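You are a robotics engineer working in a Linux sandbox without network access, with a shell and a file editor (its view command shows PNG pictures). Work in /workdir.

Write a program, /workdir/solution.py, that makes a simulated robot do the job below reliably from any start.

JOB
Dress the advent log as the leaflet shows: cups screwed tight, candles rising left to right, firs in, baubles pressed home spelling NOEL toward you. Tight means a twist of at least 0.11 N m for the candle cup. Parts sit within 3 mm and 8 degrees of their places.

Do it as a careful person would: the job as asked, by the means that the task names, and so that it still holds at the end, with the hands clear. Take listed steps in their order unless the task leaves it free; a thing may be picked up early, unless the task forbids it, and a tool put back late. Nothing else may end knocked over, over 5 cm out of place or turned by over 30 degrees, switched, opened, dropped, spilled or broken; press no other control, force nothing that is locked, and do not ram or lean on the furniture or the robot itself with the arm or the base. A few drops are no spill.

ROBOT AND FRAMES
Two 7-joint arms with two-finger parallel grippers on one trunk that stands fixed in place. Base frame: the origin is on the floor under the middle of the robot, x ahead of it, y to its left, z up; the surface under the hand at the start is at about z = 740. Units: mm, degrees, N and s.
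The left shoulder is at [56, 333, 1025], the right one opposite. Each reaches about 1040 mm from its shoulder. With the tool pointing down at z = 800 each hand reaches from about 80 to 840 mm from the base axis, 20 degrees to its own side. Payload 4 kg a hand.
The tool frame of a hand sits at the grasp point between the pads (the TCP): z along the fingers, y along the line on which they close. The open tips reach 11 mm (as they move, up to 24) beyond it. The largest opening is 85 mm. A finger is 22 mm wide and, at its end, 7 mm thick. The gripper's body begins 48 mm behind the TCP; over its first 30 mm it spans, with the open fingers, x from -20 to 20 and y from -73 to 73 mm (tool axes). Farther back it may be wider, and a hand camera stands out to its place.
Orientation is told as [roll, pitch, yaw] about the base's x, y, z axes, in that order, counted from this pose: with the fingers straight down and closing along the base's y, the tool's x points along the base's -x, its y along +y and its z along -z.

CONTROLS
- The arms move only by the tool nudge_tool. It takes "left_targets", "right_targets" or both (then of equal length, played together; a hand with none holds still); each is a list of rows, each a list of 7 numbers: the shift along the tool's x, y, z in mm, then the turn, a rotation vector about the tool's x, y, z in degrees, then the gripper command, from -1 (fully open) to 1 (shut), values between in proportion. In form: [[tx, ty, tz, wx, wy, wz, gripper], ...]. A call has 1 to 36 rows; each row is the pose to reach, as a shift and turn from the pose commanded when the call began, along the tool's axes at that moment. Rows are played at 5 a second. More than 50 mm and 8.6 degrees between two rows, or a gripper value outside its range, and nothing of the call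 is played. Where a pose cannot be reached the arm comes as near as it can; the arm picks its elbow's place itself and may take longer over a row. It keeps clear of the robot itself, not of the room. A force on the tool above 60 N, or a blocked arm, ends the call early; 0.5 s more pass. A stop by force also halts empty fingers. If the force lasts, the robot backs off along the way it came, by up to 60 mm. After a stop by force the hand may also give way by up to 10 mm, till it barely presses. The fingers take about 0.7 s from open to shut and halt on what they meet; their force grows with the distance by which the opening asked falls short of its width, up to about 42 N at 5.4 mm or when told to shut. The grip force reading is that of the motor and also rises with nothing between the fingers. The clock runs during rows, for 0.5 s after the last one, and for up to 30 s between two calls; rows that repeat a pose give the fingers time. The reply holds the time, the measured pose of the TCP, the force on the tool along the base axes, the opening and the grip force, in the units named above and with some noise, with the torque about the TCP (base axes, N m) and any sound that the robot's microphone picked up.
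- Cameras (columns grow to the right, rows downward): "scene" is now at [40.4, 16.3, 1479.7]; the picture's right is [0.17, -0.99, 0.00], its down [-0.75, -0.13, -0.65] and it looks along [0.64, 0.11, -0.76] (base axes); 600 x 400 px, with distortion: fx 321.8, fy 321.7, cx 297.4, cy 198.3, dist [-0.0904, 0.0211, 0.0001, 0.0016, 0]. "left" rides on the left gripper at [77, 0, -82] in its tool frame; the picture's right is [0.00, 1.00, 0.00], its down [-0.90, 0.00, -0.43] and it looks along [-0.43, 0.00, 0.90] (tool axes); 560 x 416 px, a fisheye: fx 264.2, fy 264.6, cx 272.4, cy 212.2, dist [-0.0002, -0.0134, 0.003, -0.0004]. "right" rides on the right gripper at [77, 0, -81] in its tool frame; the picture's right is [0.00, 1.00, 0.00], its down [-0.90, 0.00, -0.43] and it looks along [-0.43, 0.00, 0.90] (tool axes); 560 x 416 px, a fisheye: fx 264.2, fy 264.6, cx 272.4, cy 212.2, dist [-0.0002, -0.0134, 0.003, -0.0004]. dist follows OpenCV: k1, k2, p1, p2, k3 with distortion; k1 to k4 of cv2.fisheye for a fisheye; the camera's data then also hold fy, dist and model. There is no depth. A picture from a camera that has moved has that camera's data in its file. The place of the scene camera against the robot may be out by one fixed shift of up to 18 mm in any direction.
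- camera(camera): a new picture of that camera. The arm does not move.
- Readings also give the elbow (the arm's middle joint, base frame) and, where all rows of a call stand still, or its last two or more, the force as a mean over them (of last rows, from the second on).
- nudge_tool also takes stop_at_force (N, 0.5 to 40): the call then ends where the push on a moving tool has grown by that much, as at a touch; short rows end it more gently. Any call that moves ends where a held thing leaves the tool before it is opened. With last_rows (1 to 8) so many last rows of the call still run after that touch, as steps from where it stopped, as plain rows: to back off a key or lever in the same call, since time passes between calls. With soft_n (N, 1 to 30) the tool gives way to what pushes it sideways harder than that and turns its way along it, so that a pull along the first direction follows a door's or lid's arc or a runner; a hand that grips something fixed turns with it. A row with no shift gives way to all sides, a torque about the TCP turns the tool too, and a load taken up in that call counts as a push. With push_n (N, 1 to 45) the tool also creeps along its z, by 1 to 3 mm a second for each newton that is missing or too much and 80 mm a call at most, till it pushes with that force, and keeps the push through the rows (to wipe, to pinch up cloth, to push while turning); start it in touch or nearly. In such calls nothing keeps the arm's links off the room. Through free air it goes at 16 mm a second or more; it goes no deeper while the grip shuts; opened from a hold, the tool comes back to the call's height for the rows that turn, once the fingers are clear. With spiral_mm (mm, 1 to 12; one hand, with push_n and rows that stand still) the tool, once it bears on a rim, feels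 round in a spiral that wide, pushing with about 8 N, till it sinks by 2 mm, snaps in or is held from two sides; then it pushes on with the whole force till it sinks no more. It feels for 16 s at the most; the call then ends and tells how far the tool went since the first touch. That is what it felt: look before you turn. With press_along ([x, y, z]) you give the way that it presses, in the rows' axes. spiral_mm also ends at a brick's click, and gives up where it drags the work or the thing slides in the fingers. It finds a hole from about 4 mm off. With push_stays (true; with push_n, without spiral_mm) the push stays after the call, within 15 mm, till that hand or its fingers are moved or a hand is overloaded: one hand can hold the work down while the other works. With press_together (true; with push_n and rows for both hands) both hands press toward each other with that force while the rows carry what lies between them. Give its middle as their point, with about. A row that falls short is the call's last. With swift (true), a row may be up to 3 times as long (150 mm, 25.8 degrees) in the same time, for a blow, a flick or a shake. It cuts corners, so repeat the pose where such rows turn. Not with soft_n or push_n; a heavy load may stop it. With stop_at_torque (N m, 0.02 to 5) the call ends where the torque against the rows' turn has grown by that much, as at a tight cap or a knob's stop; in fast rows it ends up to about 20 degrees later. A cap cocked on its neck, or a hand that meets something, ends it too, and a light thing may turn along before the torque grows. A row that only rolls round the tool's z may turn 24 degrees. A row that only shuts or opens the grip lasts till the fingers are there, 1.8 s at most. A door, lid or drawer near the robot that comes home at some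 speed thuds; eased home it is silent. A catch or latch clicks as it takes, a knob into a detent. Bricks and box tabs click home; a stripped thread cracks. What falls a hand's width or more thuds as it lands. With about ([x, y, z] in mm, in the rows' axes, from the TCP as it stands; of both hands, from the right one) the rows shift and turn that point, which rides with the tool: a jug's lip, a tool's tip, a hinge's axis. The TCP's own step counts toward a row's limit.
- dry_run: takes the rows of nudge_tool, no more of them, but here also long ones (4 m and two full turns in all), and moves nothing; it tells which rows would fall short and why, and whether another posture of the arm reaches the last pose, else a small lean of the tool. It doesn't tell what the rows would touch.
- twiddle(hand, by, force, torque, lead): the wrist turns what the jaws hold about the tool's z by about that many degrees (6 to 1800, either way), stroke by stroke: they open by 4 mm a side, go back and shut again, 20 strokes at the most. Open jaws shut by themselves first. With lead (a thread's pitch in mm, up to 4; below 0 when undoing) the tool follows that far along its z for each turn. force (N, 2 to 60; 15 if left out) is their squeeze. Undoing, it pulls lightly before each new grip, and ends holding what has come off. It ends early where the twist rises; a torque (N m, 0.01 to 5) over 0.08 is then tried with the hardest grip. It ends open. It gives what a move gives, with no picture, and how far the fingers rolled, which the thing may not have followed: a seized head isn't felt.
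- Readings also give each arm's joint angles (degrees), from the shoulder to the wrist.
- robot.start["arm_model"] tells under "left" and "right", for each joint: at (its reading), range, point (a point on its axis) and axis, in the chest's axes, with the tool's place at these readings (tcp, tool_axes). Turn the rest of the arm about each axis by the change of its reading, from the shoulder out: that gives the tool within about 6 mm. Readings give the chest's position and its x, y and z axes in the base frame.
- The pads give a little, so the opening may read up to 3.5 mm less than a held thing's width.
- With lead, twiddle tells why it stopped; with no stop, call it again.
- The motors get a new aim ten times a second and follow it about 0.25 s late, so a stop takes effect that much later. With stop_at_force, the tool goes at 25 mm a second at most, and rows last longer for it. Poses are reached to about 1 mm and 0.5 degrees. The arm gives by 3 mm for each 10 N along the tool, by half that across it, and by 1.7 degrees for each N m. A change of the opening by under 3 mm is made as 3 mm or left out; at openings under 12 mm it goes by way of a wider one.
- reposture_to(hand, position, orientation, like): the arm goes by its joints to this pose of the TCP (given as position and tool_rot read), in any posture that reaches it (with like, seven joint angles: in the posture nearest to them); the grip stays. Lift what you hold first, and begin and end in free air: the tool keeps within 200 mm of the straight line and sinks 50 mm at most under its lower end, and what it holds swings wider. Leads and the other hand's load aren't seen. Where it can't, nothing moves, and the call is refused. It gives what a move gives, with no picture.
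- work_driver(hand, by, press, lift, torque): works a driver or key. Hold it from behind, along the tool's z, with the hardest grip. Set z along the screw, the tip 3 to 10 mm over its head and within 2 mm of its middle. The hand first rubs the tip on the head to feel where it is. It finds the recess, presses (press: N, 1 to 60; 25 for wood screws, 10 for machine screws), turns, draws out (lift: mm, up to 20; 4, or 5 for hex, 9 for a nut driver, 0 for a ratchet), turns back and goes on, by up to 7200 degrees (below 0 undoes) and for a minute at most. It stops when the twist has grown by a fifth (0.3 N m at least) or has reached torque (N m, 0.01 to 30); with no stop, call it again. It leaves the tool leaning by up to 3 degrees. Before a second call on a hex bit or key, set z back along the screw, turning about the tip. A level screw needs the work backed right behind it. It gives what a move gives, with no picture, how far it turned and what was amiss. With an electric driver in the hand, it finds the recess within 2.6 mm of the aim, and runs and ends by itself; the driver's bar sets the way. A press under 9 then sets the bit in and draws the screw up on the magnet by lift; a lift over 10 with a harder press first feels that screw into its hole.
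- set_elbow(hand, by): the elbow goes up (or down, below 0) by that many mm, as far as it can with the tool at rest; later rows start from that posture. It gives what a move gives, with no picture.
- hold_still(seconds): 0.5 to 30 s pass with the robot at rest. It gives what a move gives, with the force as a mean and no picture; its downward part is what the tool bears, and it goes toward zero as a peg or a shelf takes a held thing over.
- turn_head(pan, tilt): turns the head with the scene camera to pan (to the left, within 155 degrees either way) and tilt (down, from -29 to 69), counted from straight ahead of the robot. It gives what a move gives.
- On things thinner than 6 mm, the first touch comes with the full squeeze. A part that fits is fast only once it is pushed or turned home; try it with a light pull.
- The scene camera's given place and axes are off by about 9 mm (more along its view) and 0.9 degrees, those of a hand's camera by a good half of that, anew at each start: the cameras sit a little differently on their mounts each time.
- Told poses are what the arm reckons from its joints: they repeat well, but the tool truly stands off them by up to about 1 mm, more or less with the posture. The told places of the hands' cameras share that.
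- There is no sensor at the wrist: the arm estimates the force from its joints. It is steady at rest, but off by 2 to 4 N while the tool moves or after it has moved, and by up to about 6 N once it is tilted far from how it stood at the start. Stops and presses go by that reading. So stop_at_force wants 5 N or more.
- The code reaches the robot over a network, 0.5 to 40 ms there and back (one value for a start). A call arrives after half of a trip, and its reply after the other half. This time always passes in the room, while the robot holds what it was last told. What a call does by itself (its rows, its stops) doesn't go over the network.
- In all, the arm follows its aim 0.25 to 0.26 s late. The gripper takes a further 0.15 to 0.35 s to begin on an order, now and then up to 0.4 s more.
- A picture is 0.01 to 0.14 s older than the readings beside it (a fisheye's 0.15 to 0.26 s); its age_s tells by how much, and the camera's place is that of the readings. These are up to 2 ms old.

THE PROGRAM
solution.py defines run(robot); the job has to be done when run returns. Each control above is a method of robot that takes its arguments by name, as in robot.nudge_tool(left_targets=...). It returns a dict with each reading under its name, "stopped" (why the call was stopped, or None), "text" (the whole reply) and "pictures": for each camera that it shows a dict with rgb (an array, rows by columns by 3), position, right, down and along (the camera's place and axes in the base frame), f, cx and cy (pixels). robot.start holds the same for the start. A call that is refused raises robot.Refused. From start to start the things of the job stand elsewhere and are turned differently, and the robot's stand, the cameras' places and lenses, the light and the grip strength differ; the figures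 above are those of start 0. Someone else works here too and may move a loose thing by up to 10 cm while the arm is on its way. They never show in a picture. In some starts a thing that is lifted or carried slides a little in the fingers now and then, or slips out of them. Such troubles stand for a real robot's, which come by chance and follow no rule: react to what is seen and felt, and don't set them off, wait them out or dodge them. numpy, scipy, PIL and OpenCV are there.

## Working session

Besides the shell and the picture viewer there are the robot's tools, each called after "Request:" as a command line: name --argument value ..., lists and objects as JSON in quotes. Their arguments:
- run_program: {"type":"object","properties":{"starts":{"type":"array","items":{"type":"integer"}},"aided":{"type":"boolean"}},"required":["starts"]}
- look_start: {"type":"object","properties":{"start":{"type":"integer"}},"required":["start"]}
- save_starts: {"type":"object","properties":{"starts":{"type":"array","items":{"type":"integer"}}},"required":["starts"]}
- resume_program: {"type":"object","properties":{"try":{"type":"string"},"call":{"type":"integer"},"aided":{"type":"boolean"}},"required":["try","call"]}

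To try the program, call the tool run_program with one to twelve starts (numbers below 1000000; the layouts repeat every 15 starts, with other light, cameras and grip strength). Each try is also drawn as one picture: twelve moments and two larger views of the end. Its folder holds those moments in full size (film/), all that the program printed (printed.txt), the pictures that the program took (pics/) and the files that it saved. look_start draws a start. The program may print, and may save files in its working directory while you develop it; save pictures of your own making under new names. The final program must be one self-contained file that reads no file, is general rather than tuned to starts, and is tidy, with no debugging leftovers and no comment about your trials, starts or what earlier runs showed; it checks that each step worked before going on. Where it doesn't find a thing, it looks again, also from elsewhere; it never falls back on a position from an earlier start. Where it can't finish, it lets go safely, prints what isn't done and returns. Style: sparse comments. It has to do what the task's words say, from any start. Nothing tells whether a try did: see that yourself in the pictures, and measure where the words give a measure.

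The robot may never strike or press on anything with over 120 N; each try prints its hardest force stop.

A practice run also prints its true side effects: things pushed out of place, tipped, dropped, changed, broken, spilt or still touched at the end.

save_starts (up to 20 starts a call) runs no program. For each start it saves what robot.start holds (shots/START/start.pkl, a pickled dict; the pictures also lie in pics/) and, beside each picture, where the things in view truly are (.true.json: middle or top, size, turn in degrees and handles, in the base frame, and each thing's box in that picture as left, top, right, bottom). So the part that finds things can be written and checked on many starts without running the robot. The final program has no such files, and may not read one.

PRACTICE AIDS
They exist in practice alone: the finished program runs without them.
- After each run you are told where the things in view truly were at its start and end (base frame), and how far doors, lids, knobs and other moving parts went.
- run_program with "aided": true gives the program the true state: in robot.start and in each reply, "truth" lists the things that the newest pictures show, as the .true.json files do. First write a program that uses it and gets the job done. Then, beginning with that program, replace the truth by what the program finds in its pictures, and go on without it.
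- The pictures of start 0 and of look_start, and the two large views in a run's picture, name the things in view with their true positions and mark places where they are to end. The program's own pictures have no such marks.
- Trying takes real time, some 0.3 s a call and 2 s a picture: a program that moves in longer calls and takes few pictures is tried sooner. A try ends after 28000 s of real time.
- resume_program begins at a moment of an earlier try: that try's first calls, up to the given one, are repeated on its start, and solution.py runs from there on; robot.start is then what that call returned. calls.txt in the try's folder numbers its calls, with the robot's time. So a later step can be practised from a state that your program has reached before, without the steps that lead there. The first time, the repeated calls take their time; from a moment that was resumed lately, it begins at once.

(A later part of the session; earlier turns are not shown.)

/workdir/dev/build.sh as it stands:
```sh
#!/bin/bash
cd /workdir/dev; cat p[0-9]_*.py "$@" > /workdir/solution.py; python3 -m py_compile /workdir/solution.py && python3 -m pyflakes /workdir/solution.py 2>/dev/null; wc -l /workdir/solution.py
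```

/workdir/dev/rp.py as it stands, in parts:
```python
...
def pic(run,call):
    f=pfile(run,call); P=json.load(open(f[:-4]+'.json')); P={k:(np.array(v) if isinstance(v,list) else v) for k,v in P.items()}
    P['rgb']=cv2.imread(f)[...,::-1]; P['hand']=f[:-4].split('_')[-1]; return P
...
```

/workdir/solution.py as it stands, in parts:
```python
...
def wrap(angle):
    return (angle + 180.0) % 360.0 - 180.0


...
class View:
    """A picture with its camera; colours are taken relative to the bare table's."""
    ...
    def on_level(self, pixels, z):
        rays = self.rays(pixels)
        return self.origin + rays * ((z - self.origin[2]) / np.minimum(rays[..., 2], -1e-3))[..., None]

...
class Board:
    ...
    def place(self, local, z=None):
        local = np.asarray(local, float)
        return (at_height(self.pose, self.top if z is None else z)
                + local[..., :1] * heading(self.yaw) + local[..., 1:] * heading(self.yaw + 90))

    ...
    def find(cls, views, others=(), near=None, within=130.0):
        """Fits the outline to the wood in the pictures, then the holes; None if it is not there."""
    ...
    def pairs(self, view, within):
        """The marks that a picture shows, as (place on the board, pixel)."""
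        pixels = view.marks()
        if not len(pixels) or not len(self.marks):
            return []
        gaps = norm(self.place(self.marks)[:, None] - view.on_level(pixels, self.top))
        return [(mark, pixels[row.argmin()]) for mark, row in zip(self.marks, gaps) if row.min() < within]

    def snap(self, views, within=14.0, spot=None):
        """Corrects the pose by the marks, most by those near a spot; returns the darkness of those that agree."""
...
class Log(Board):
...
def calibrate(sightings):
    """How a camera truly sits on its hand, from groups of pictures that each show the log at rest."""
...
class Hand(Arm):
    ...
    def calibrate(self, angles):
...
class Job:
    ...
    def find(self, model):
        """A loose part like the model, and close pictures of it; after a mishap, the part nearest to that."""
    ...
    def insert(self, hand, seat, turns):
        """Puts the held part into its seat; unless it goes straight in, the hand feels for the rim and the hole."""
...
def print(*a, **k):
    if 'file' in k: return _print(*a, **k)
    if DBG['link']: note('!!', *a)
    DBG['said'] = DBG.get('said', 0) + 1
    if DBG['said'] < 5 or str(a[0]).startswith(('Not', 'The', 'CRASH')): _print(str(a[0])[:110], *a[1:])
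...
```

```bash
cd /workdir/runs/023_start65; awk '$4=="camera"{ if ($1-last>40) print last, $1; last=$1 }' calls.txt; ls pics | sed -n 1,6p; cat /workdir/dev/rp.py; cat /workdir/dev/p7_hand.py
```

```text
509 640
999 1080
1082 1158
000_left.json
000_left.png
000_right.json
000_right.png
000_scene.json
000_scene.png
import glob,json,cv2,re,numpy as np,functools
@functools.lru_cache(None)
def index(run):
    d=f'/workdir/runs/{run}'
    calls=[int(l.split()[0]) for l in open(d+'/calls.txt') if l.split() and l.split()[-1]=='camera']
    fs=sorted([f for f in glob.glob(d+'/pics/*.png') if '/000_' not in f],key=lambda f:int(f.split('/')[-1].split('_')[0]))
    assert len(calls)>=len(fs),(len(calls),len(fs))
    return dict(zip(calls[len(calls)-len(fs):],fs))
def pfile(run,call): return index(run)[call]
def pic(run,call):
    f=pfile(run,call); P=json.load(open(f[:-4]+'.json')); P={k:(np.array(v) if isinstance(v,list) else v) for k,v in P.items()}
    P['rgb']=cv2.imread(f)[...,::-1]; P['hand']=f[:-4].split('_')[-1]; return P
def mounts(run):
    M={}
    for l in open((glob.glob(f'/workdir/runs/{run}/notes.txt')+[f'/workdir/runs/{run}/printed.txt'])[0]):
        m=re.search(r'mount (\w+) (\[.*?\])',l)
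        if m: M[m[1]]=np.array(eval(m[2]))
    return M
@functools.lru_cache(None)
def real(run):
    return {int(l.split()[0]):i+1 for i,l in enumerate(open(f'/workdir/runs/{run}/joints.txt'))}
if __name__=='__main__':
    import sys; from mont import mont
    import argparse
    a=argparse.ArgumentParser(); a.add_argument('run'); a.add_argument('calls',type=int,nargs='*'); a.add_argument('-c',type=int,default=3); a.add_argument('-s',type=float,default=1); a.add_argument('-k',default=None)
    a=a.parse_args()
    if not a.calls: print(' '.join('%d%s'%(c,f.split('_')[-1][0]) for c,f in index(a.run).items()))
    else: mont([pfile(a.run,c) for c in a.calls],'/workdir/v/a.png',a.c,a.s,True,a.k and list(map(int,a.k.split(','))))


# ---------------------------------------------------------------- hands

CAMERA = vec(77, 0, -82)


def gripper(gap):
    """Points on the outside of the fingers, the gripper's body and the camera, in the tool's frame."""
    tip, half = tip_reach(gap), gap / 2
    points = [(x, side * (half + y), tip - up)
              for up, thick in ((0, 7), (9, 8.5), (18, 10), (28, 12), (37, 14), (44, 23), (51, 32))
              for side in (-1, 1) for x in (-11, 0, 11) for y in (0, thick / 2, thick)]
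    wide = 63 + gap / 8.5
    points += [(x, y, z) for z, deep in ((-48, 20), (-78, 30)) for x in (-deep, 0, deep)
               for y in np.linspace(-wide, wide, 13)]
    points += list(itertools.product((40, 55, 77, 100), (-24, -8, 8, 24), (-105, -85, -64)))
    ring = heading(np.arange(0.0, 360.0, 20.0))
    return np.vstack([points, ring * 45 - 90 * UP, ring * 62 - 165 * UP])


class Hand(Arm):
    def __init__(self, link, name, table):
        super().__init__(link, name)
        self.table, self.mount, self.sightings = table, np.zeros(6), []
        self.held, self.hold, self.width = None, None, 0.0

    def look(self):
        return View(self.link.call('camera', camera=self.name)['pictures'][self.name], self.mount)

    def points(self, p, R, gap):
        local = gripper(gap)
        if self.held:
            here, facing = self.pose()
            local = np.vstack([local, (self.carried().body() - here) @ facing])
        return p + local @ R.T

    def headroom(self, p, R, gap, heights):
        points = p + gripper(gap) @ R.T
        return (points[:, 2] - heights[cell_of(points)]).min()

    def go(self, p, R, rest=2):
        """Travels to a pose, high enough to clear all that is near the way."""
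        a = self.aim[0]
        way = np.linspace(a, p, 12)[:, None, None, :2]
        near = norm(GRID - way).min(0) < 140
        top = self.table.heights()[near].max(initial=TABLE) if self.table.everything() else TABLE + 115
        hang = -min(self.points(np.zeros(3), facing, self.opening)[:, 2].min() for facing in (self.aim[1], R))
        self.travel(p, R, top + hang + 22, rest)

    def park(self):
        self.opening = MAX_GAP
        p, R = vec(370, self.side * 380, 1090), tool(-self.side * 22, 27)
        if self.off(p, R) > 8 or self.gap < 80:
            self.go(p, R)
            self.untwist()

    def leaned(self, p, R, pivot, most):
        """The pose, tipped about a point toward the shoulder as far as it takes to reach it; None if that's too far."""
        axis = unit(np.cross(UP, self.shoulder - pivot))
        for angle in np.arange(0, most + 0.1, min(4.0, max(most / 3, 1))):
            tip = turn(axis * angle)
            q, S = pivot + tip @ (p - pivot), tip @ R
            if self.reaches(q, S) and self.reaches(q + 30 * UP, S):
                return q, S
        return None

    def within_arm(self, poses, give=0.0):
        """Those of the poses that the arm reaches, followed by those that it reaches if they are tipped a little."""
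        straight = [self.leaned(p, R, p, 0) for p, R in poses]
        tipped = [self.leaned(p, R, p + 9 * R[:, 2], give) for (p, R), found in zip(poses, straight) if not found]
        return [pose for pose in straight + tipped if pose]

    def gaze(self, target, yaw, lean, distance):
        """The pose from which the camera has a point in the middle of its picture, as far as the arm allows."""
        R = tool(yaw, lean)
        return self.leaned(target - R @ (vec(-0.38, 0, 0.925) * distance + CAMERA), R, target, 36)

    def peer(self, target, yaw, lean, distance):
        """Takes a picture of a point, as nearly from the asked side as the arm and the room allow."""
        heights = ndimage.maximum_filter(self.table.heights(), 7)
        self.opening = MAX_GAP
        for farther, aside in itertools.product((0, 35, 70, 120), (0, -15, 15, -35, 35)):
            pose = self.gaze(target, yaw + aside, lean, distance + farther)
            if pose and self.headroom(*pose, MAX_GAP, heights) > 15:
                self.go(*pose)
                return self.look()
        raise Trouble(f'the {self.name} hand cannot look at {np.round(target)}')

    def calibrate(self, angles):
        log = self.table.log
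        middle = log.place((0, 0))
        ahead = azimuth(middle - self.shoulder)
        views = [self.peer(middle, ahead + self.side * aside, lean, distance) for aside, lean, distance in angles]
        seen = Log.find(views, near=log.pose) or Log(*log.pose)
        sightings = self.sightings + [(seen, [view.strip() for view in views])]
        self.mount, self.sightings = calibrate(sightings), sightings
        self.table.move_board(log, seen.pose)

    def over(self, p, R, height):
        """The point so far over a pose, or as near to that as the arm reaches."""
        tops = [self.within_reach(p + share * height * UP, R) for share in (1, 0.75, 0.5)]
        return next((top for top in tops if self.reaches(top, R)), tops[-1])

    def rise_to(self, z):
        """After a push the arm's aim lies deeper than the tool, so this may take two steps."""
        p, R = at_height(self.aim[0], z), self.aim[1]
        self.move(p, step=10.0, rest=0)
        self.settle(p, R, 2.0)

    def lower(self, p, R=None, force=9.0):
        """Comes down to a pose, and stops at a touch on the way."""
        if not self.move(p, R, step=5.0, stop_at_force=force):
            raise Trouble(f'the {self.name} hand met something on its way down')

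    def holds(self):
        return max(self.width - 4, 1.5) < self.gap < self.width + 2.5

    def squeeze(self, width):
        self.opening, self.width = 0.0, width
        self.play([self.aim], rest=0)
        self.play([self.aim], rest=1)
        if not self.holds():
            raise Trouble(f'the {self.name} fingers closed to {self.gap:.0f} mm instead of {width:.0f} mm')

    def close_on(self, p, R, width):
        self.lower(p, R)
        self.settle(p, R, 0.8)
        if self.off(p, R) > 3:
            raise Trouble(f'the {self.name} hand fell short of {np.round(p)}')
        self.squeeze(width)

    def grasp(self, thing, p, R):
        """Grips a part at a pose just ahead of the hand; the pads draw it to their middle and square it."""
        self.close_on(p, R, thing.span(p, R))
        p, R = self.pose()
        pads = R[:, 1]
        if self.width == Fir.width:
            thing.rotate(turn_onto(thing.front * np.sign(thing.front @ pads), pads), p)
        elif not isinstance(thing, Bauble) and abs(thing.axis @ pads) < 0.7:
            thing.rotate(turn_onto(thing.axis, thing.axis - (thing.axis @ pads) * pads), p)
        grasped = thing.middle if isinstance(thing, Bauble) else thing.point((p - thing.foot) @ thing.axis)
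        thing.foot = thing.foot - ((grasped - p) @ pads) * pads
        self.table.forget(thing)
        thing.holder = self.name
        self.attach(thing.sink(0))

    def lift(self, thing, p, R):
        self.move(self.within_reach(p + 36 * UP, R), R, rest=0)
        self.grasp(thing, p, R)
        if not self.shift(26 * UP, step=9.0, rest=0):
            raise Trouble(f'the {thing.name} did not come up')

    def check_grip(self):
        if not self.holds():
            raise Trouble(f'the {self.held.name} has left the fingers')

    def attach(self, thing):
        p, R = self.pose()
        self.held, self.hold = thing, ((thing.foot - p) @ R, R.T @ thing.R)

    def carried(self):
        p, R = self.pose()
        self.held.foot, self.held.R = p + R @ self.hold[0], R @ self.hold[1]
        return self.held

    def slipped(self, down):
        """Allows for the held part having slid down between the pads."""
        if abs(down) > 1.5:
            self.hold = self.hold[0] - down * UP @ self.aim[1], self.hold[1]

    def placing(self, foot, R):
        """The tool's pose that brings the held part to a foot and an orientation."""
        facing = R @ self.hold[1].T
        return foot - facing @ self.hold[0], facing

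    def upright(self, yaw):
        """The held part's orientation when it stands upright with the tool at that yaw."""
        facing = turn_onto(tool(0) @ self.hold[1][:, 2], UP) @ tool(0)
        return turn([0, 0, yaw - yaw_of(facing)]) @ facing @ self.hold[1]

    def resting(self):
        """The held part's orientation when it rests on the table, the tool at yaw 0 and as steep as may be."""
        R = tool(0) @ self.hold[1]
        tilt = angle_between(R[:, 2], UP)
        hinge = unit(np.cross(UP, R[:, 2])) if tilt > 0.01 else vec(0, 1, 0)
        return turn(hinge * (min(self.held.RESTS, key=lambda rest: abs(rest - tilt)) - tilt)) @ R

    def let_go(self, play=9.0, rise=50.0):
        self.open_to(min(self.gap + play, MAX_GAP))
        self.held = None
        p, R = self.aim
        self.move(self.within_reach(p + rise * unit(UP - R[:, 2]), R), step=14.0, rest=2)

    def press(self, force, **options):
        self.play([self.aim], rest=5, push_n=force, press_along=(-UP @ self.aim[1]).tolist(), **options)

    def twiddle(self, by, torque):
        """Turns what is between the fingers on a thread; returns how far, and whether the torque was reached."""
        reply = self.link.call('twiddle', hand=self.name, by=by, force=20, torque=torque, lead=float(np.sign(by)))
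        self.aim, self.opening = self.pose(), self.gap
        return abs(float(reply.get('fingers rolled', 0))), 'torque asked' in reply['text']
```

```bash
cd /workdir/dev; python3 rp.py 023_start65 | tr ' ' '\n' | awk -F'[lr]' '($1>490 && $1<700) || ($1>960 && $1<1200)' | tr '\n' ' '; python3 rp.py 023_start65 509 640 999 1080 1082 1158 -c 3 -s 1
```

```text
492l 493r 496l 509l 640l 641r 643l 645l 648l 651l 660l 663l 665l 668l 671l 686r 687l 966l 977l 988l 991l 999l 1080l 1082l 1158l 1159r 1161l 1164l 1174l 1182l 1192l 1195l 
```

View /workdir/v/a.png

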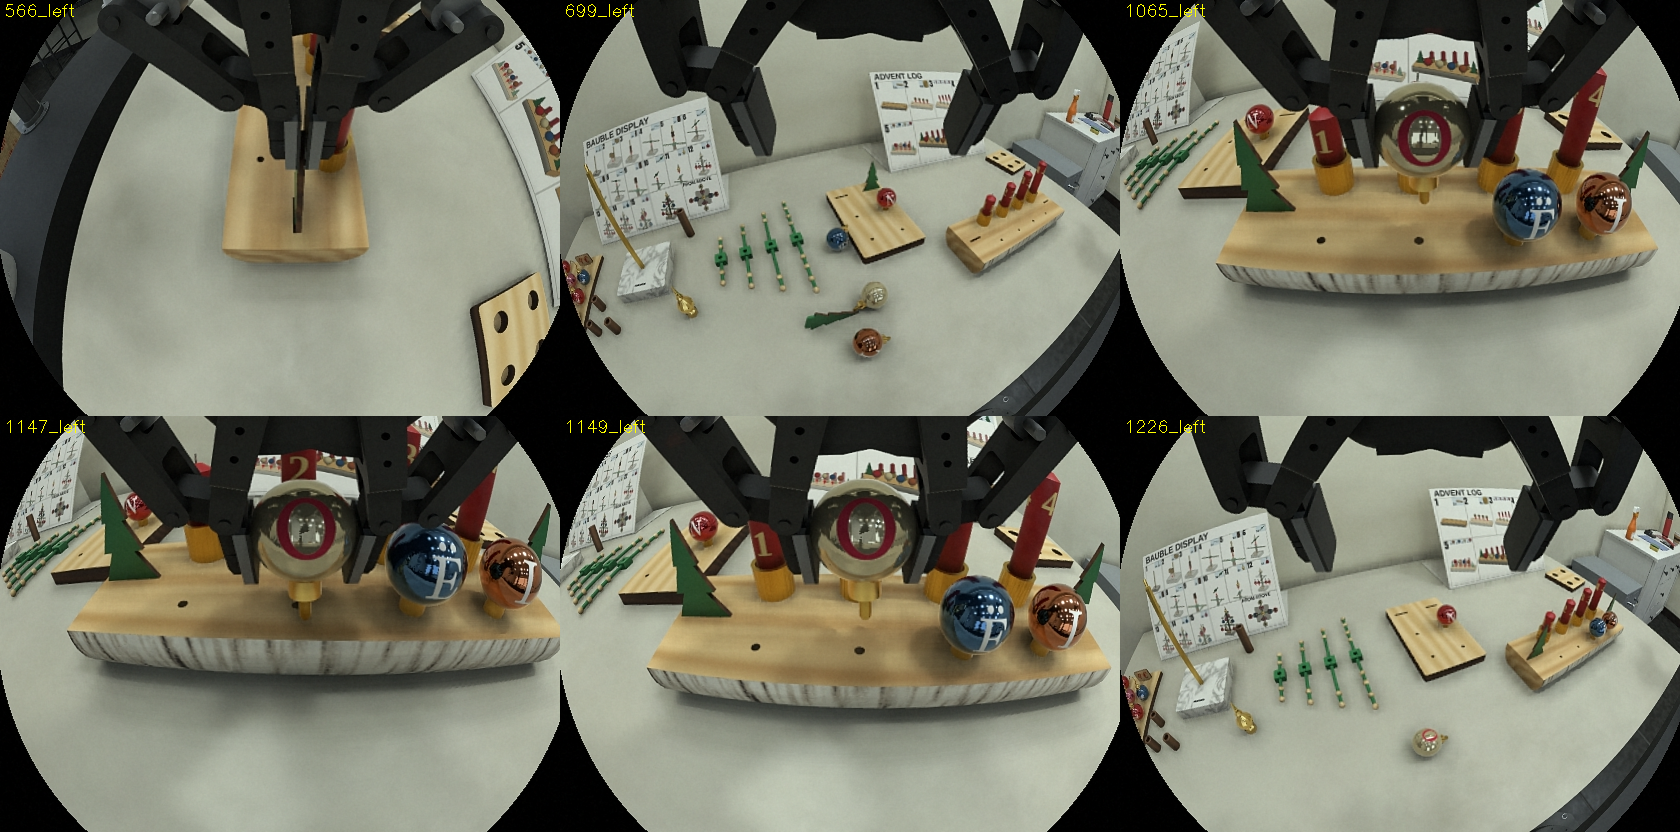

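```bash
cd /workdir/dev; cat p3_view.py | sed -n 1,135p; sed -n 1,169p p4_boards.py
```

```text
# ---------------------------------------------------------------- pictures

TABLE = 740.0

# Bounds on log red/green, log green/blue and log brightness.
TINTS = {
    'table': ((-0.06, 0.06), (-0.1, 0.085), (-0.8, None)),
    'wood': ((0.065, 0.32), (0.13, 0.52), (-0.8, None)),
    'brass': ((0.08, 0.62), (0.43, None), (-2.2, None)),
    'red': ((0.36, None), (None, 0.27), (-2.6, None)),
    'green': ((None, -0.14), (0.1, None), (-2.2, None)),
    'blue': ((None, -0.16), (None, -0.12), (-2.6, None)),
    'copper': ((0.33, 0.85), (0.18, 0.62), (-2.2, -0.4)),
    'champagne': ((0.02, 0.095), (0.085, 0.25), (-0.9, None)),
}


@functools.cache
def pixel_grid(size):
    return np.dstack(np.meshgrid(*map(np.arange, size))).astype(float)


class View:
    """A picture with its camera; colours are taken relative to the bare table's."""

    def __init__(self, picture, mount=(0, 0, 0, 0, 0, 0)):
        self.picture = picture
        self.told = np.array([picture['right'], picture['down'], picture['along']], float)
        self.focal = vec(picture['f'], picture['fy'])
        self.middle = vec(picture['cx'], picture['cy'])
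        self.remount(mount)
        rgb = np.asarray(picture['rgb'], np.float32) + 6
        self.size = rgb.shape[1::-1]
        self.pixels = pixel_grid(self.size)
        spots, colours = self.on_level(self.pixels[::4, ::4], TABLE), rgb[::4, ::4]
        bare = (spots[..., 0] > 300) & (spots[..., 0] < 850) & (abs(spots[..., 1] - 100) < 550)
        bare &= (colours.min(-1) > 70) & (colours[..., 0] < 1.6 * colours[..., 2])
        self.white = np.median(colours[bare], 0) if bare.sum() > 200 else vec(180, 166, 140)
        self.logs = np.log(rgb / self.white).astype(np.float32)
        smooth = cv2.GaussianBlur(self.logs, (0, 0), 0.7)
        self.light = self.logs.mean(-1)
        self.warm = smooth[..., 0] - smooth[..., 1]
        self.yellow = smooth[..., 1] - smooth[..., 2]
        self.tints = {}

    def remount(self, mount):
        """Corrects the told place of the camera by a shift and a turn in its own axes."""
        self.origin = self.picture['position'] + np.asarray(mount[:3], float) @ self.told
        self.axes = turn(mount[3:]).T @ self.told

    def project(self, points):
        local = (np.asarray(points, float) - self.origin) @ self.axes.T
        radius = norm(local[..., :2]) + 1e-9
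        angle = np.arctan2(radius, local[..., 2])
        return local[..., :2] * (angle * self.bend(angle) / radius)[..., None] * self.focal + self.middle

    def bend(self, angle):
        return 1 + angle ** 2 * np.polyval(self.picture['dist'][::-1], angle ** 2)

    def rays(self, pixels):
        flat = (np.asarray(pixels, float) - self.middle) / self.focal
        angle = radius = norm(flat) + 1e-9
        for _ in range(4):
            angle = radius / self.bend(angle)
        local = np.concatenate([flat * (np.sin(angle) / radius)[..., None], np.cos(angle)[..., None]], -1)
        return local @ self.axes

    def on_level(self, pixels, z):
        rays = self.rays(pixels)
        return self.origin + rays * ((z - self.origin[2]) / np.minimum(rays[..., 2], -1e-3))[..., None]

    def sample(self, image, pixels):
        pixels = np.asarray(pixels, np.float32)
        flat = pixels.reshape(-1, 2)
        flat = np.pad(flat, ((0, -len(flat) % 512), (0, 0))).reshape(-1, 512, 2)
        values = cv2.remap(image.astype(np.float32, copy=False), flat, None, cv2.INTER_LINEAR)
        return values.reshape(-1, *image.shape[2:])[:pixels[..., 0].size].reshape(pixels.shape[:-1] + image.shape[2:])

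    def at(self, image, points):
        return self.sample(image, self.project(points))

    def unobstructed(self):
        """The pixels inside the lens's circle that the open fingers leave free."""
        u, v = (self.pixels - self.middle).transpose(2, 0, 1)
        return (np.hypot(u, v) < 272) & ((v < 32) | ((abs(u) < 58) & (v < 160)))

    def draw(self, solids, low=(0, 0), shape=None, zoom=1):
        """The share of each pixel that convex solids cover."""
        shape = shape or self.size[::-1]
        canvas = np.zeros(np.multiply(shape, zoom), np.uint8)
        for solid in solids:
            corners = ((self.project(solid) - low + 0.5) * zoom - 0.5) * 16
            cv2.fillConvexPoly(canvas, cv2.convexHull(np.round(corners).astype(np.int32)), 255, cv2.LINE_8, 4)
        return cv2.resize(canvas, shape[::-1], interpolation=cv2.INTER_AREA).astype(np.float32) / 255

    def without(self, solids, margin=5):
        return 1 - cv2.dilate(self.draw(solids), np.ones((margin, margin)))

    def tint(self, name):
        """How much each pixel looks like a material, from 0 to 1."""
        if name not in self.tints:
            share = 1.0
            for image, (low, high) in zip((self.warm, self.yellow, self.light), TINTS[name]):
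                if low is not None:
                    share = share * np.clip(0.5 + (image - low) / (0.03 + 0.4 * abs(low)), 0, 1)
                if high is not None:
                    share = share * np.clip(0.5 + (high - image) / (0.03 + 0.4 * abs(high)), 0, 1)
            self.tints[name] = share.astype(np.float32)
        return self.tints[name]

    def marks(self):
        """Pixels at the middles of dark spots in wood."""
        if 'marks' not in self.tints:
            bright = np.exp(self.light)
            around = cv2.morphologyEx(bright, cv2.MORPH_CLOSE, np.ones((17, 17), np.uint8))
            depth = 1 - bright / around
            labels, _ = ndimage.label((depth > 0.42) & (around > 0.45))
            spots = []
            for i, box in enumerate(ndimage.find_objects(labels), 1):
                box = tuple(slice(max(s.start - 5, 0), s.stop + 5) for s in box)
                reach = ndimage.distance_transform_edt(labels[box] != i)
                ring = (reach > 2.5) & (reach < 4.5)
                if self.tint('wood')[box][ring].mean() > 0.8 and depth[box][ring].max() < 0.36:
                    weight = np.maximum(depth[box] - 0.2, 0) * (reach < 2.5)
                    spots.append(np.average(self.pixels[box].reshape(-1, 2), 0, weight.ravel()))
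            self.tints['marks'] = np.reshape(spots, (-1, 2))
        return self.tints['marks']

    def strip(self):
        """Frees the images; the camera and the marks stay."""
        self.tints = {'marks': self.marks()}
        self.logs = self.light = self.warm = self.yellow = None
        return self


# ---------------------------------------------------------------- log and racks

AREA = ((240.0, 900.0), (-600.0, 640.0))
CELL = 4.0
GRID = np.stack(np.meshgrid(*(np.arange(low, high, CELL) for low, high in AREA), indexing='ij'), -1)
ROW = (-99.0, -33.0, 33.0, 99.0)


def level(z):
    return np.dstack([GRID, np.full(GRID.shape[:2], z)])


class Board:
    """A flat piece of wood. Its own x runs to the right and its y to the back, seen from its front."""
    name, size, top, marks, laden = '', (0, 0), 0.0, (), ()

    def __init__(self, x, y, yaw):
        self.pose = vec(x, y, yaw)

    @property
    def yaw(self):
        return self.pose[2]

    def place(self, local, z=None):
        local = np.asarray(local, float)
        return (at_height(self.pose, self.top if z is None else z)
                + local[..., :1] * heading(self.yaw) + local[..., 1:] * heading(self.yaw + 90))

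    def clearance(self, points):
        offset = np.asarray(points)[..., :2] - self.pose[:2]
        local = np.stack([offset @ heading(self.yaw)[:2], offset @ heading(self.yaw + 90)[:2]], -1)
        beyond = abs(local) - np.array(self.size) / 2
        return norm(np.maximum(beyond, 0)) + np.minimum(beyond.max(-1), 0)

    def solids(self):
        corners = np.array([(-1, -1), (1, -1), (1, 1), (-1, 1)]) * self.size / 2
        cuts = [corners * (0.25, 1) + (share * self.size[0], 0) for share in (-0.375, -0.125, 0.125, 0.375)]
        return [np.vstack([self.place(cut), self.place(cut, TABLE)]) for cut in cuts]

    def screen(self, view, points):
        """The board's solids if it stands between a camera and some of the points, else none."""
        low = points[points[:, 2] < self.top - 6]
        crossings = low + (view.origin - low) * (self.top - low[:, 2:]) / (view.origin[2] - low[:, 2:])
        return self.solids() if ((self.clearance(crossings) < 0) & (self.clearance(low) > 0)).any() else []

    @classmethod
    def find(cls, views, others=(), near=None, within=130.0):
        """Fits the outline to the wood in the pictures, then the holes; None if it is not there."""
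        points = level(cls.top)
        votes = [v.at(v.tint('wood') - v.tint('table') + sum(map(v.tint, cls.laden)), points) for v in views]
        wood = np.clip(np.sum(votes, 0) / np.maximum(np.sum(np.abs(votes), 0), 1), -1, 1)
        for other in others:
            wood[other.clearance(points) < 0] = -0.5
        allowed = True if near is None else norm(GRID - near[:2]) < within
        half = int(norm(vec(*cls.size)) / 2 / CELL) + 6
        window = np.stack(np.mgrid[-half:half + 1, -half:half + 1], -1) * CELL
        best = (0.0, None)
        for yaw in np.arange(-180.0, 0.0, 3.0):
            outside = cls(0, 0, yaw).clearance(window)
            inner, rim, ring = outside < 0, (outside < 0) & (outside > -16), (outside > 0) & (outside < 16)
            kernel = 0.4 * inner / inner.sum() + 0.3 * rim / rim.sum() - 0.3 * ring / ring.sum()
            score = cv2.filter2D(wood, -1, kernel.astype(np.float32), borderType=cv2.BORDER_CONSTANT) * allowed
            i = np.unravel_index(score.argmax(), score.shape)
            if score[i] > best[0]:
                best = (score[i], cls(*GRID[i], yaw))
        score, board = best
        if score < 0.5:
            return None
        return board.orient(views)

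    def orient(self, views):
        both = [self, type(self)(*self.pose[:2], wrap(self.yaw + 180))]
        return max(both, key=lambda board: board.snap(views, 20.0))

    def pairs(self, view, within):
        """The marks that a picture shows, as (place on the board, pixel)."""
        pixels = view.marks()
        if not len(pixels) or not len(self.marks):
            return []
        gaps = norm(self.place(self.marks)[:, None] - view.on_level(pixels, self.top))
        return [(mark, pixels[row.argmin()]) for mark, row in zip(self.marks, gaps) if row.min() < within]

    def snap(self, views, within=14.0, spot=None):
        """Corrects the pose by the marks, most by those near a spot; returns the darkness of those that agree."""
        start, seen = self.pose.copy(), []
        for limit in (within, within / 2, within / 3):
            seen = [(view, *pair) for view in views for pair in self.pairs(view, limit)]
            weights = [1 if spot is None else 120 / (40 + norm(vec(*mark) - spot)) for _, mark, _ in seen]

            def misses(pose):
                self.pose = pose
                off = [w * (view.project(self.place(mark)) - pixel) for w, (view, mark, pixel) in zip(weights, seen)]
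                return np.concatenate(off + [(pose - start) / (12, 12, 1.5)])

            self.pose = least_squares(misses, self.pose, loss='soft_l1').x
        return sum(view.sample(view.light, pixel) ** 2 for view, _, pixel in seen)


class Log(Board):
    name, size, top = 'log', (360, 114), 785.0
    studs = [(x, 30.0) for x in ROW]
    holes = [(x, -30.0) for x in ROW]
    slots = [(-152.0, 0.0), (152.0, 0.0)]
    marks = holes + slots

    def pinch(self, stud, yaw, lean):
        """The pose of a hand whose fingertips hold a stud."""
        R = tool(self.yaw + yaw, lean)
        return self.place(stud, self.top + 2 + 11 * np.sin(np.radians(abs(lean)))) - 24 * R[:, 2], R

    def seat(self, name, index):
        spots, mouth, depth = {'cup': (self.studs, 11, 8), 'candle': (self.studs, 28, 14),
                               'fir': (self.slots, 0, 12), 'bauble': (self.holes, 0, 14)}[name]
        return Seat(self, spots[index], mouth, depth)


class PickRack(Board):
    name, size, top = 'pick rack', (140, 230), 760.0
    holes = [(-35.0, -75.0), (35.0, -75.0), (-35.0, 0.0), (35.0, 0.0)]
    slots = [(-40.0, 82.0), (40.0, 82.0)]
    marks = holes + slots

    def orient(self, views):
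        self.snap(views, 20.0)
        return self


class CandleRack(Board):
    name, size, top, laden = 'candle rack', (120, 120), 756.0, ('red',)
    holes = [(x, y) for y in (-32.0, 32.0) for x in (-32.0, 32.0)]

    def orient(self, views):
        return CandleRack(*self.pose[:2], (self.yaw + 135) % 90 - 135)


class Seat:
    """A place on a board: the height of its mouth over the board, and how far a part's foot goes in."""

    def __init__(self, board, spot, mouth, depth):
        self.board, self.spot, self.mouth, self.depth = board, spot, mouth, depth

    @property
    def foot(self):
        return self.board.place(self.spot, self.board.top + self.mouth - self.depth)


def calibrate(sightings):
    """How a camera truly sits on its hand, from groups of pictures that each show the log at rest."""
    state = np.concatenate([np.zeros(6)] + [log.pose for log, _ in sightings])

    def misses(values):
        for (log, views), pose in zip(sightings, values[6:].reshape(-1, 3)):
            log.pose = pose
            for view in views:
                view.remount(values[:6])
        off = [(view.project(log.place(mark)) - pixel) / 0.5 for log, view, mark, pixel in seen]
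        return np.concatenate(off + [values[:6] / (4, 4, 7, 0.4, 0.4, 0.4)])

    seen = []
    misses(state)
    for within in (20, 6, 3):
        seen = [(log, view, *pair) for log, views in sightings for view in views for pair in log.pairs(view, within)]
        state = least_squares(misses, state, loss='soft_l1', f_scale=1.5).x
        left_over = misses(state)
    if len(seen) < 10 or np.sqrt(np.mean(left_over ** 2)) > 2:
        raise Trouble('the holes of the log were not seen well enough')
    return state[:6]
```

```bash
cd /workdir/dev; python3 rp.py 023_start65 | cut -c1-1500; grep -n "def track" -A32 p6_table.py; grep -n "def refit" -A40 p5_things.py
```

```text
9l 10r 14l 17l 19l 21l 29r 32r 34r 36r 40l 41r 43l 45l 62r 74r 80l 81r 83r 85r 88r 91r 93r 107l 115r 131l 132r 134l 141r 157l 158r 161l 168r 185l 186r 191l 201r 222l 223r 225l 232r 247l 248r 250l 253l 256l 261r 264r 267r 271l 272r 274r 276r 278r 281r 284r 291r 303l 304r 307r 314r 326l 327r 330r 337r 349l 350r 353r 362r 371l 372r 375r 379r 389r 398r 402l 403r 406r 409r 419r 427r 430l 431r 434r 438r 448r 458r 462l 463r 466r 469r 480r 488r 492l 493r 496l 509l 640l 641r 643l 645l 648l 651l 660l 663l 665l 668l 671l 686r 687l 721l 726l 727r 730l 740l 777l 781l 782r 784l 787l 795l 804l 806l 814l 819l 826l 831l 832r 834l 836l 847l 850l 858l 867l 879l 881l 888l 893l 899l 904l 905r 907l 909l 917l 956l 966l 977l 988l 991l 999l 1080l 1082l 1158l 1159r 1161l 1164l 1174l 1182l 1192l 1195l 1203l 1208l 1215l 1220l 1221r 1224l 1227l 1234l 1239l 1246l 1253r 1255r 1257r 1259r 1265l 1268l 1270l 1272l 1274l 1276l 1281l 1282r
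74:    def track(self, board, view, spot=None):
75-        """Follows a board into a close picture; returns how far it had moved, or None if it does not show."""
76-        seen = type(board)(*board.pose)
77-        if not seen.snap([view], 8.0, spot):
78-            return None
79-        moved = norm(seen.place(board.marks) - board.place(board.marks)).min()
80-        self.move_board(board, seen.pose)
81-        return moved
82-
83-    def find_boards(self, views):
84-        found = []
85-        for kind, old in zip((Log, PickRack, CandleRack), (self.log, self.pick_rack, self.candle_rack)):
86-            board = kind.find(views, [b for b in found if b])
87-            if board and old:
88-                if kind is Log:
89-                    board.pose[2] += 180 * round((old.yaw - board.yaw) / 180)
90-                    board.snap(views)
91-                if kind is not Log or norm((board.pose - old.pose) * (1, 1, 2)) > 6:
92-                    self.move_board(old, board.pose)
93-            found.append(old or board)
94-        self.log, self.pick_rack, self.candle_rack = found
95-
96-    def follow_candles(self, views):
97-        """Once its holes are filled, the log is followed by the candles on it."""
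98-        candles = [thing for thing in self.fitted.values() if isinstance(thing, Candle)]
99-        if len(candles) > 2:
100-            group = Group(self.log.place((0, 0)), candles).fit(views, (8, 8, 0), (0, 0, 3), hidden=self.solids(candles))
101-            if group.match > 0.8:
102-                self.move_board(self.log, vec(*group.foot[:2], self.log.yaw + azimuth(group.front)))
103-
104-    def read(self, views):
105-        """Takes stock of all that the pictures show."""
106-        self.find_boards(views)
506:    def refit(self, view, R):
507-        """Measures the bauble between the pads of a tool: it is a little off their middle, or has slid in them."""
508-        centre, share = self.circle(view)
509-        seen = (centre - self.middle) @ R
510-        slid = (self.copy().fit_ball([view], (0.01, 1, 8), R).foot - self.foot) @ R[:, 2]
511-        if share > 0.6 and abs(seen[0]) > 3:
512-            self.foot = self.foot + R @ (seen * (1, 0, 1))
513-        else:
514-            self.foot = self.foot + slid * (R[:, 2] if abs(slid) > 2.8 else 0.7 * R[:, 0])
515-
516-    def find_pin(self, views):
517-        """Tries the ways in which a bauble can lie, and keeps the one that the pictures bear out."""
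518-        centre, best = self.middle, (-np.inf, None)
519-        for tilt, yaw in itertools.product((self.LYING, 82, 102), range(0, 360, 6)):
520-            R = turn([0, 0, yaw]) @ turn([0, -tilt, 0]) @ turn([0, 0, -90])
521-            points = centre - np.linspace(25, 43, 7)[:, None] * R[:, 2]
522-            score = 0.0
523-            for view in views:
524-                clear = norm(np.cross(unit(points - view.origin), centre - view.origin)) > self.RADIUS + 1
525-                own, bare = (view.at(e, points) for e in self.evidence(view))
526-                score += (clear * (own - 0.7 * bare)).sum() / norm(centre - view.origin)
527-            best = max(best, (score, R), key=lambda b: b[0])
528-        self.rotate(best[1] @ self.R.T, centre)
529-        return self.fit_pin(views)
```

```bash
cd /workdir/dev; cat > /tmp/a1.py <<'E'
import sys; sys.path.insert(0,'/workdir/dev')
import importlib.util, numpy as np
spec=importlib.util.spec_from_file_location('s','/workdir/runs/023_start65/solution.py'); s=importlib.util.module_from_spec(spec); spec.loader.exec_module(s)
from rp import *
np.set_printoptions(precision=2,suppress=True,linewidth=200)
run='023_start65'
V=lambda c,m=np.zeros(6): s.View(pic(run,c),m)
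g1=[V(c) for c in (14,17,19,21)]; g2=[V(c) for c in (250,253,256)]
l1=s.Log.find(g1); l2=s.Log.find(g2)
if abs(s.wrap(l2.yaw+90))>90: print('flip')
m=s.calibrate([(l1,g1)]); print(m,l1.pose)
m=s.calibrate([(l1,g1),(l2,g2)]); print(m,l1.pose,l2.pose)
log=s.Log(*l2.pose)
for c,spot in ((509,s.Log.slots[1]),(687,s.Log.slots[1]),(721,s.Log.slots[1]),(726,None),(740,s.Log.slots[0]),(814,s.Log.holes[3]),(819,s.Log.holes[3]),(888,s.Log.holes[2]),(893,s.Log.holes[2]),(999,s.Log.holes[1]),(1080,s.Log.holes[1]),(1082,s.Log.holes[1]),(1203,s.Log.holes[1]),(1208,s.Log.holes[1]),(1234,s.Log.holes[0])):
    v=V(c,m); b=s.Log(*log.pose); r=b.snap([v],8.0,spot); pr=b.pairs(v,4)
    print(c,b.pose,'spot',None if spot is None else b.place(spot)[:2],[ (tuple(map(int,mk)),(v.on_level(px,785)-b.place(mk))[:2].round(1).tolist()) for mk,px in pr])
    if r: log=b
E
python3 /tmp/a1.py
```

```text
[ 7.49 -1.49 -7.35 -0.27  0.05  0.43] [701.88 -82.33 104.09]
[ 7.19 -1.26 -7.19 -0.25  0.1   0.43] [702.04 -82.32 104.1 ] [484.06 -76.74 -89.25]
509 [483.74 -76.93 -89.26] spot [ 485.71 -228.92] [((99, -30), [-0.0, -0.0])]
687 [486.43 -80.01 -89.26] spot [ 488.4 -232. ] [((-99, -30), [-0.4, 0.9]), ((-33, -30), [-0.4, 0.7]), ((33, -30), [0.9, -1.0]), ((-152, 0), [-0.4, 0.9]), ((152, 0), [-0.0, -0.2])]
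721 [483.49 -77.7  -89.26] spot [ 485.46 -229.69] [((-99, -30), [-0.3, -0.9]), ((-33, -30), [-0.0, -0.4]), ((33, -30), [-0.0, -0.3]), ((99, -30), [0.0, 0.1]), ((-152, 0), [-0.6, -2.5])]
726 [486.75 -79.06 -89.09] spot None [((-99, -30), [-0.0, 0.1]), ((-33, -30), [-0.6, 0.2]), ((33, -30), [0.5, -1.2]), ((99, -30), [0.8, -2.1]), ((-152, 0), [0.1, 0.8])]
740 [484.96 -78.48 -89.15] spot [482.7  73.5] [((99, -30), [-0.1, 0.1])]
814 [483.76 -77.03 -89.21] spot [ 455.13 -176.43] [((-99, -30), [-0.1, -0.2]), ((-33, -30), [0.0, -0.1]), ((33, -30), [0.0, -0.0]), ((99, -30), [-0.0, 0.0])]
819 [483.76 -76.9  -89.19] spot [ 455.17 -176.32] [((-99, -30), [-0.2, -0.3]), ((-33, -30), [-0.0, -0.2]), ((33, -30), [-0.0, 0.0])]
888 [484.57 -77.03 -89.09] spot [ 455.1 -110.5] [((-99, -30), [0.1, 0.0]), ((-33, -30), [-0.1, 0.1]), ((33, -30), [0.0, 0.0])]
893 [484.09 -77.01 -89.14] spot [ 454.59 -110.46] [((-99, -30), [-0.1, -0.2]), ((-33, -30), [0.0, 0.0])]
999 [484.63 -77.24 -89.09] spot [454.11 -44.72] [((-99, -30), [0.0, 0.2]), ((-33, -30), [0.0, -0.0])]
1080 [484.72 -76.9  -89.09] spot [454.2  -44.38] [((-99, -30), [0.0, 0.0])]
1082 [484.92 -77.37 -89.  ] spot [454.35 -44.9 ] [((-99, -30), [0.0, 0.2]), ((-33, -30), [-0.0, -0.0])]
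1203 [484.53 -77.27 -89.12] spot [454.03 -44.74] [((-99, -30), [0.0, -0.0]), ((-33, -30), [-0.0, 0.0])]
1208 [484.72 -76.87 -89.13] spot [454.22 -44.33] [((-99, -30), [0.0, 0.0])]
1234 [484.79 -77.31 -89.12] spot [453.27  21.22] [((-99, -30), [0.0, -0.0])]
```

```bash
cd /workdir/dev && ./build.sh && awk 'length>120' ../solution.py | wc -l; grep -n -i -E "dbg|note\(|truth|open\(|pickle|sabot|start [0-9]|trial|earlier run" ../solution.py; grep -n "#" ../solution.py; sed -n 1,30p ../solution.py; md5sum ../solution.py; mkdir -p old7 && cp p?_*.py old7/
```

```text
2286 /workdir/solution.py
0
26:# ---------------------------------------------------------------- geometry
103:# ---------------------------------------------------------------- arms
296:# ---------------------------------------------------------------- pictures
300:# Bounds on log red/green, log green/blue and log brightness.
431:# ---------------------------------------------------------------- log and racks
600:# ---------------------------------------------------------------- parts
620:# Strokes of the letters and numerals, as (mm to the right, mm up from their middle).
638:    SPARE = 17.0  # how much wider than the part the fingers open
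639:    GIVE = 6.0  # how far a grip may be tipped to bring it within reach
640:    RESTS = (0, 90)  # the tilts at which it rests on the table
641:    POSTURES = [(tilt, 0) for tilt in (0, 35, 65, 90, 115)]  # tilts and rolls in which it may have come to lie
642:    COVER = 0.5  # the least share of its outline that shows its colour
950:    EDGES = {-1.0: 30.0, 20.0: 48.0, 43.0: 34.5}  # height of a finger on the edge: the width there
1129:# ---------------------------------------------------------------- the table
1408:# ---------------------------------------------------------------- hands
1610:# ---------------------------------------------------------------- the job
1612:# Where to try for a hole: x is the way in which a part can have slid between the pads.
1642:    # ---- looking
1741:    # ---- gripping
1865:    # ---- the log
1957:    # ---- putting parts into their seats
2060:    # ---- the parts
2233:    # ---- the order of things
"""Dresses the advent log: cups, candles, firs and baubles, in the order of the leaflet.

Units are mm, degrees and N. Poses are a point and a rotation matrix in the base frame.
"""
import contextlib
import copy
import functools
import heapq
import itertools

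import cv2
import numpy as np
from scipy import ndimage
from scipy.optimize import least_squares
from scipy.spatial import KDTree
from scipy.spatial.transform import Rotation

UP = np.array([0.0, 0.0, 1.0])
DOWNWARD = np.diag([-1.0, 1.0, -1.0])


class Trouble(Exception):
    """A step did not work out."""


# ---------------------------------------------------------------- geometry

def vec(*values):
    return np.array(values, float)

bcca097cdeeca7ec72196243b57ab2af  ../solution.py
```

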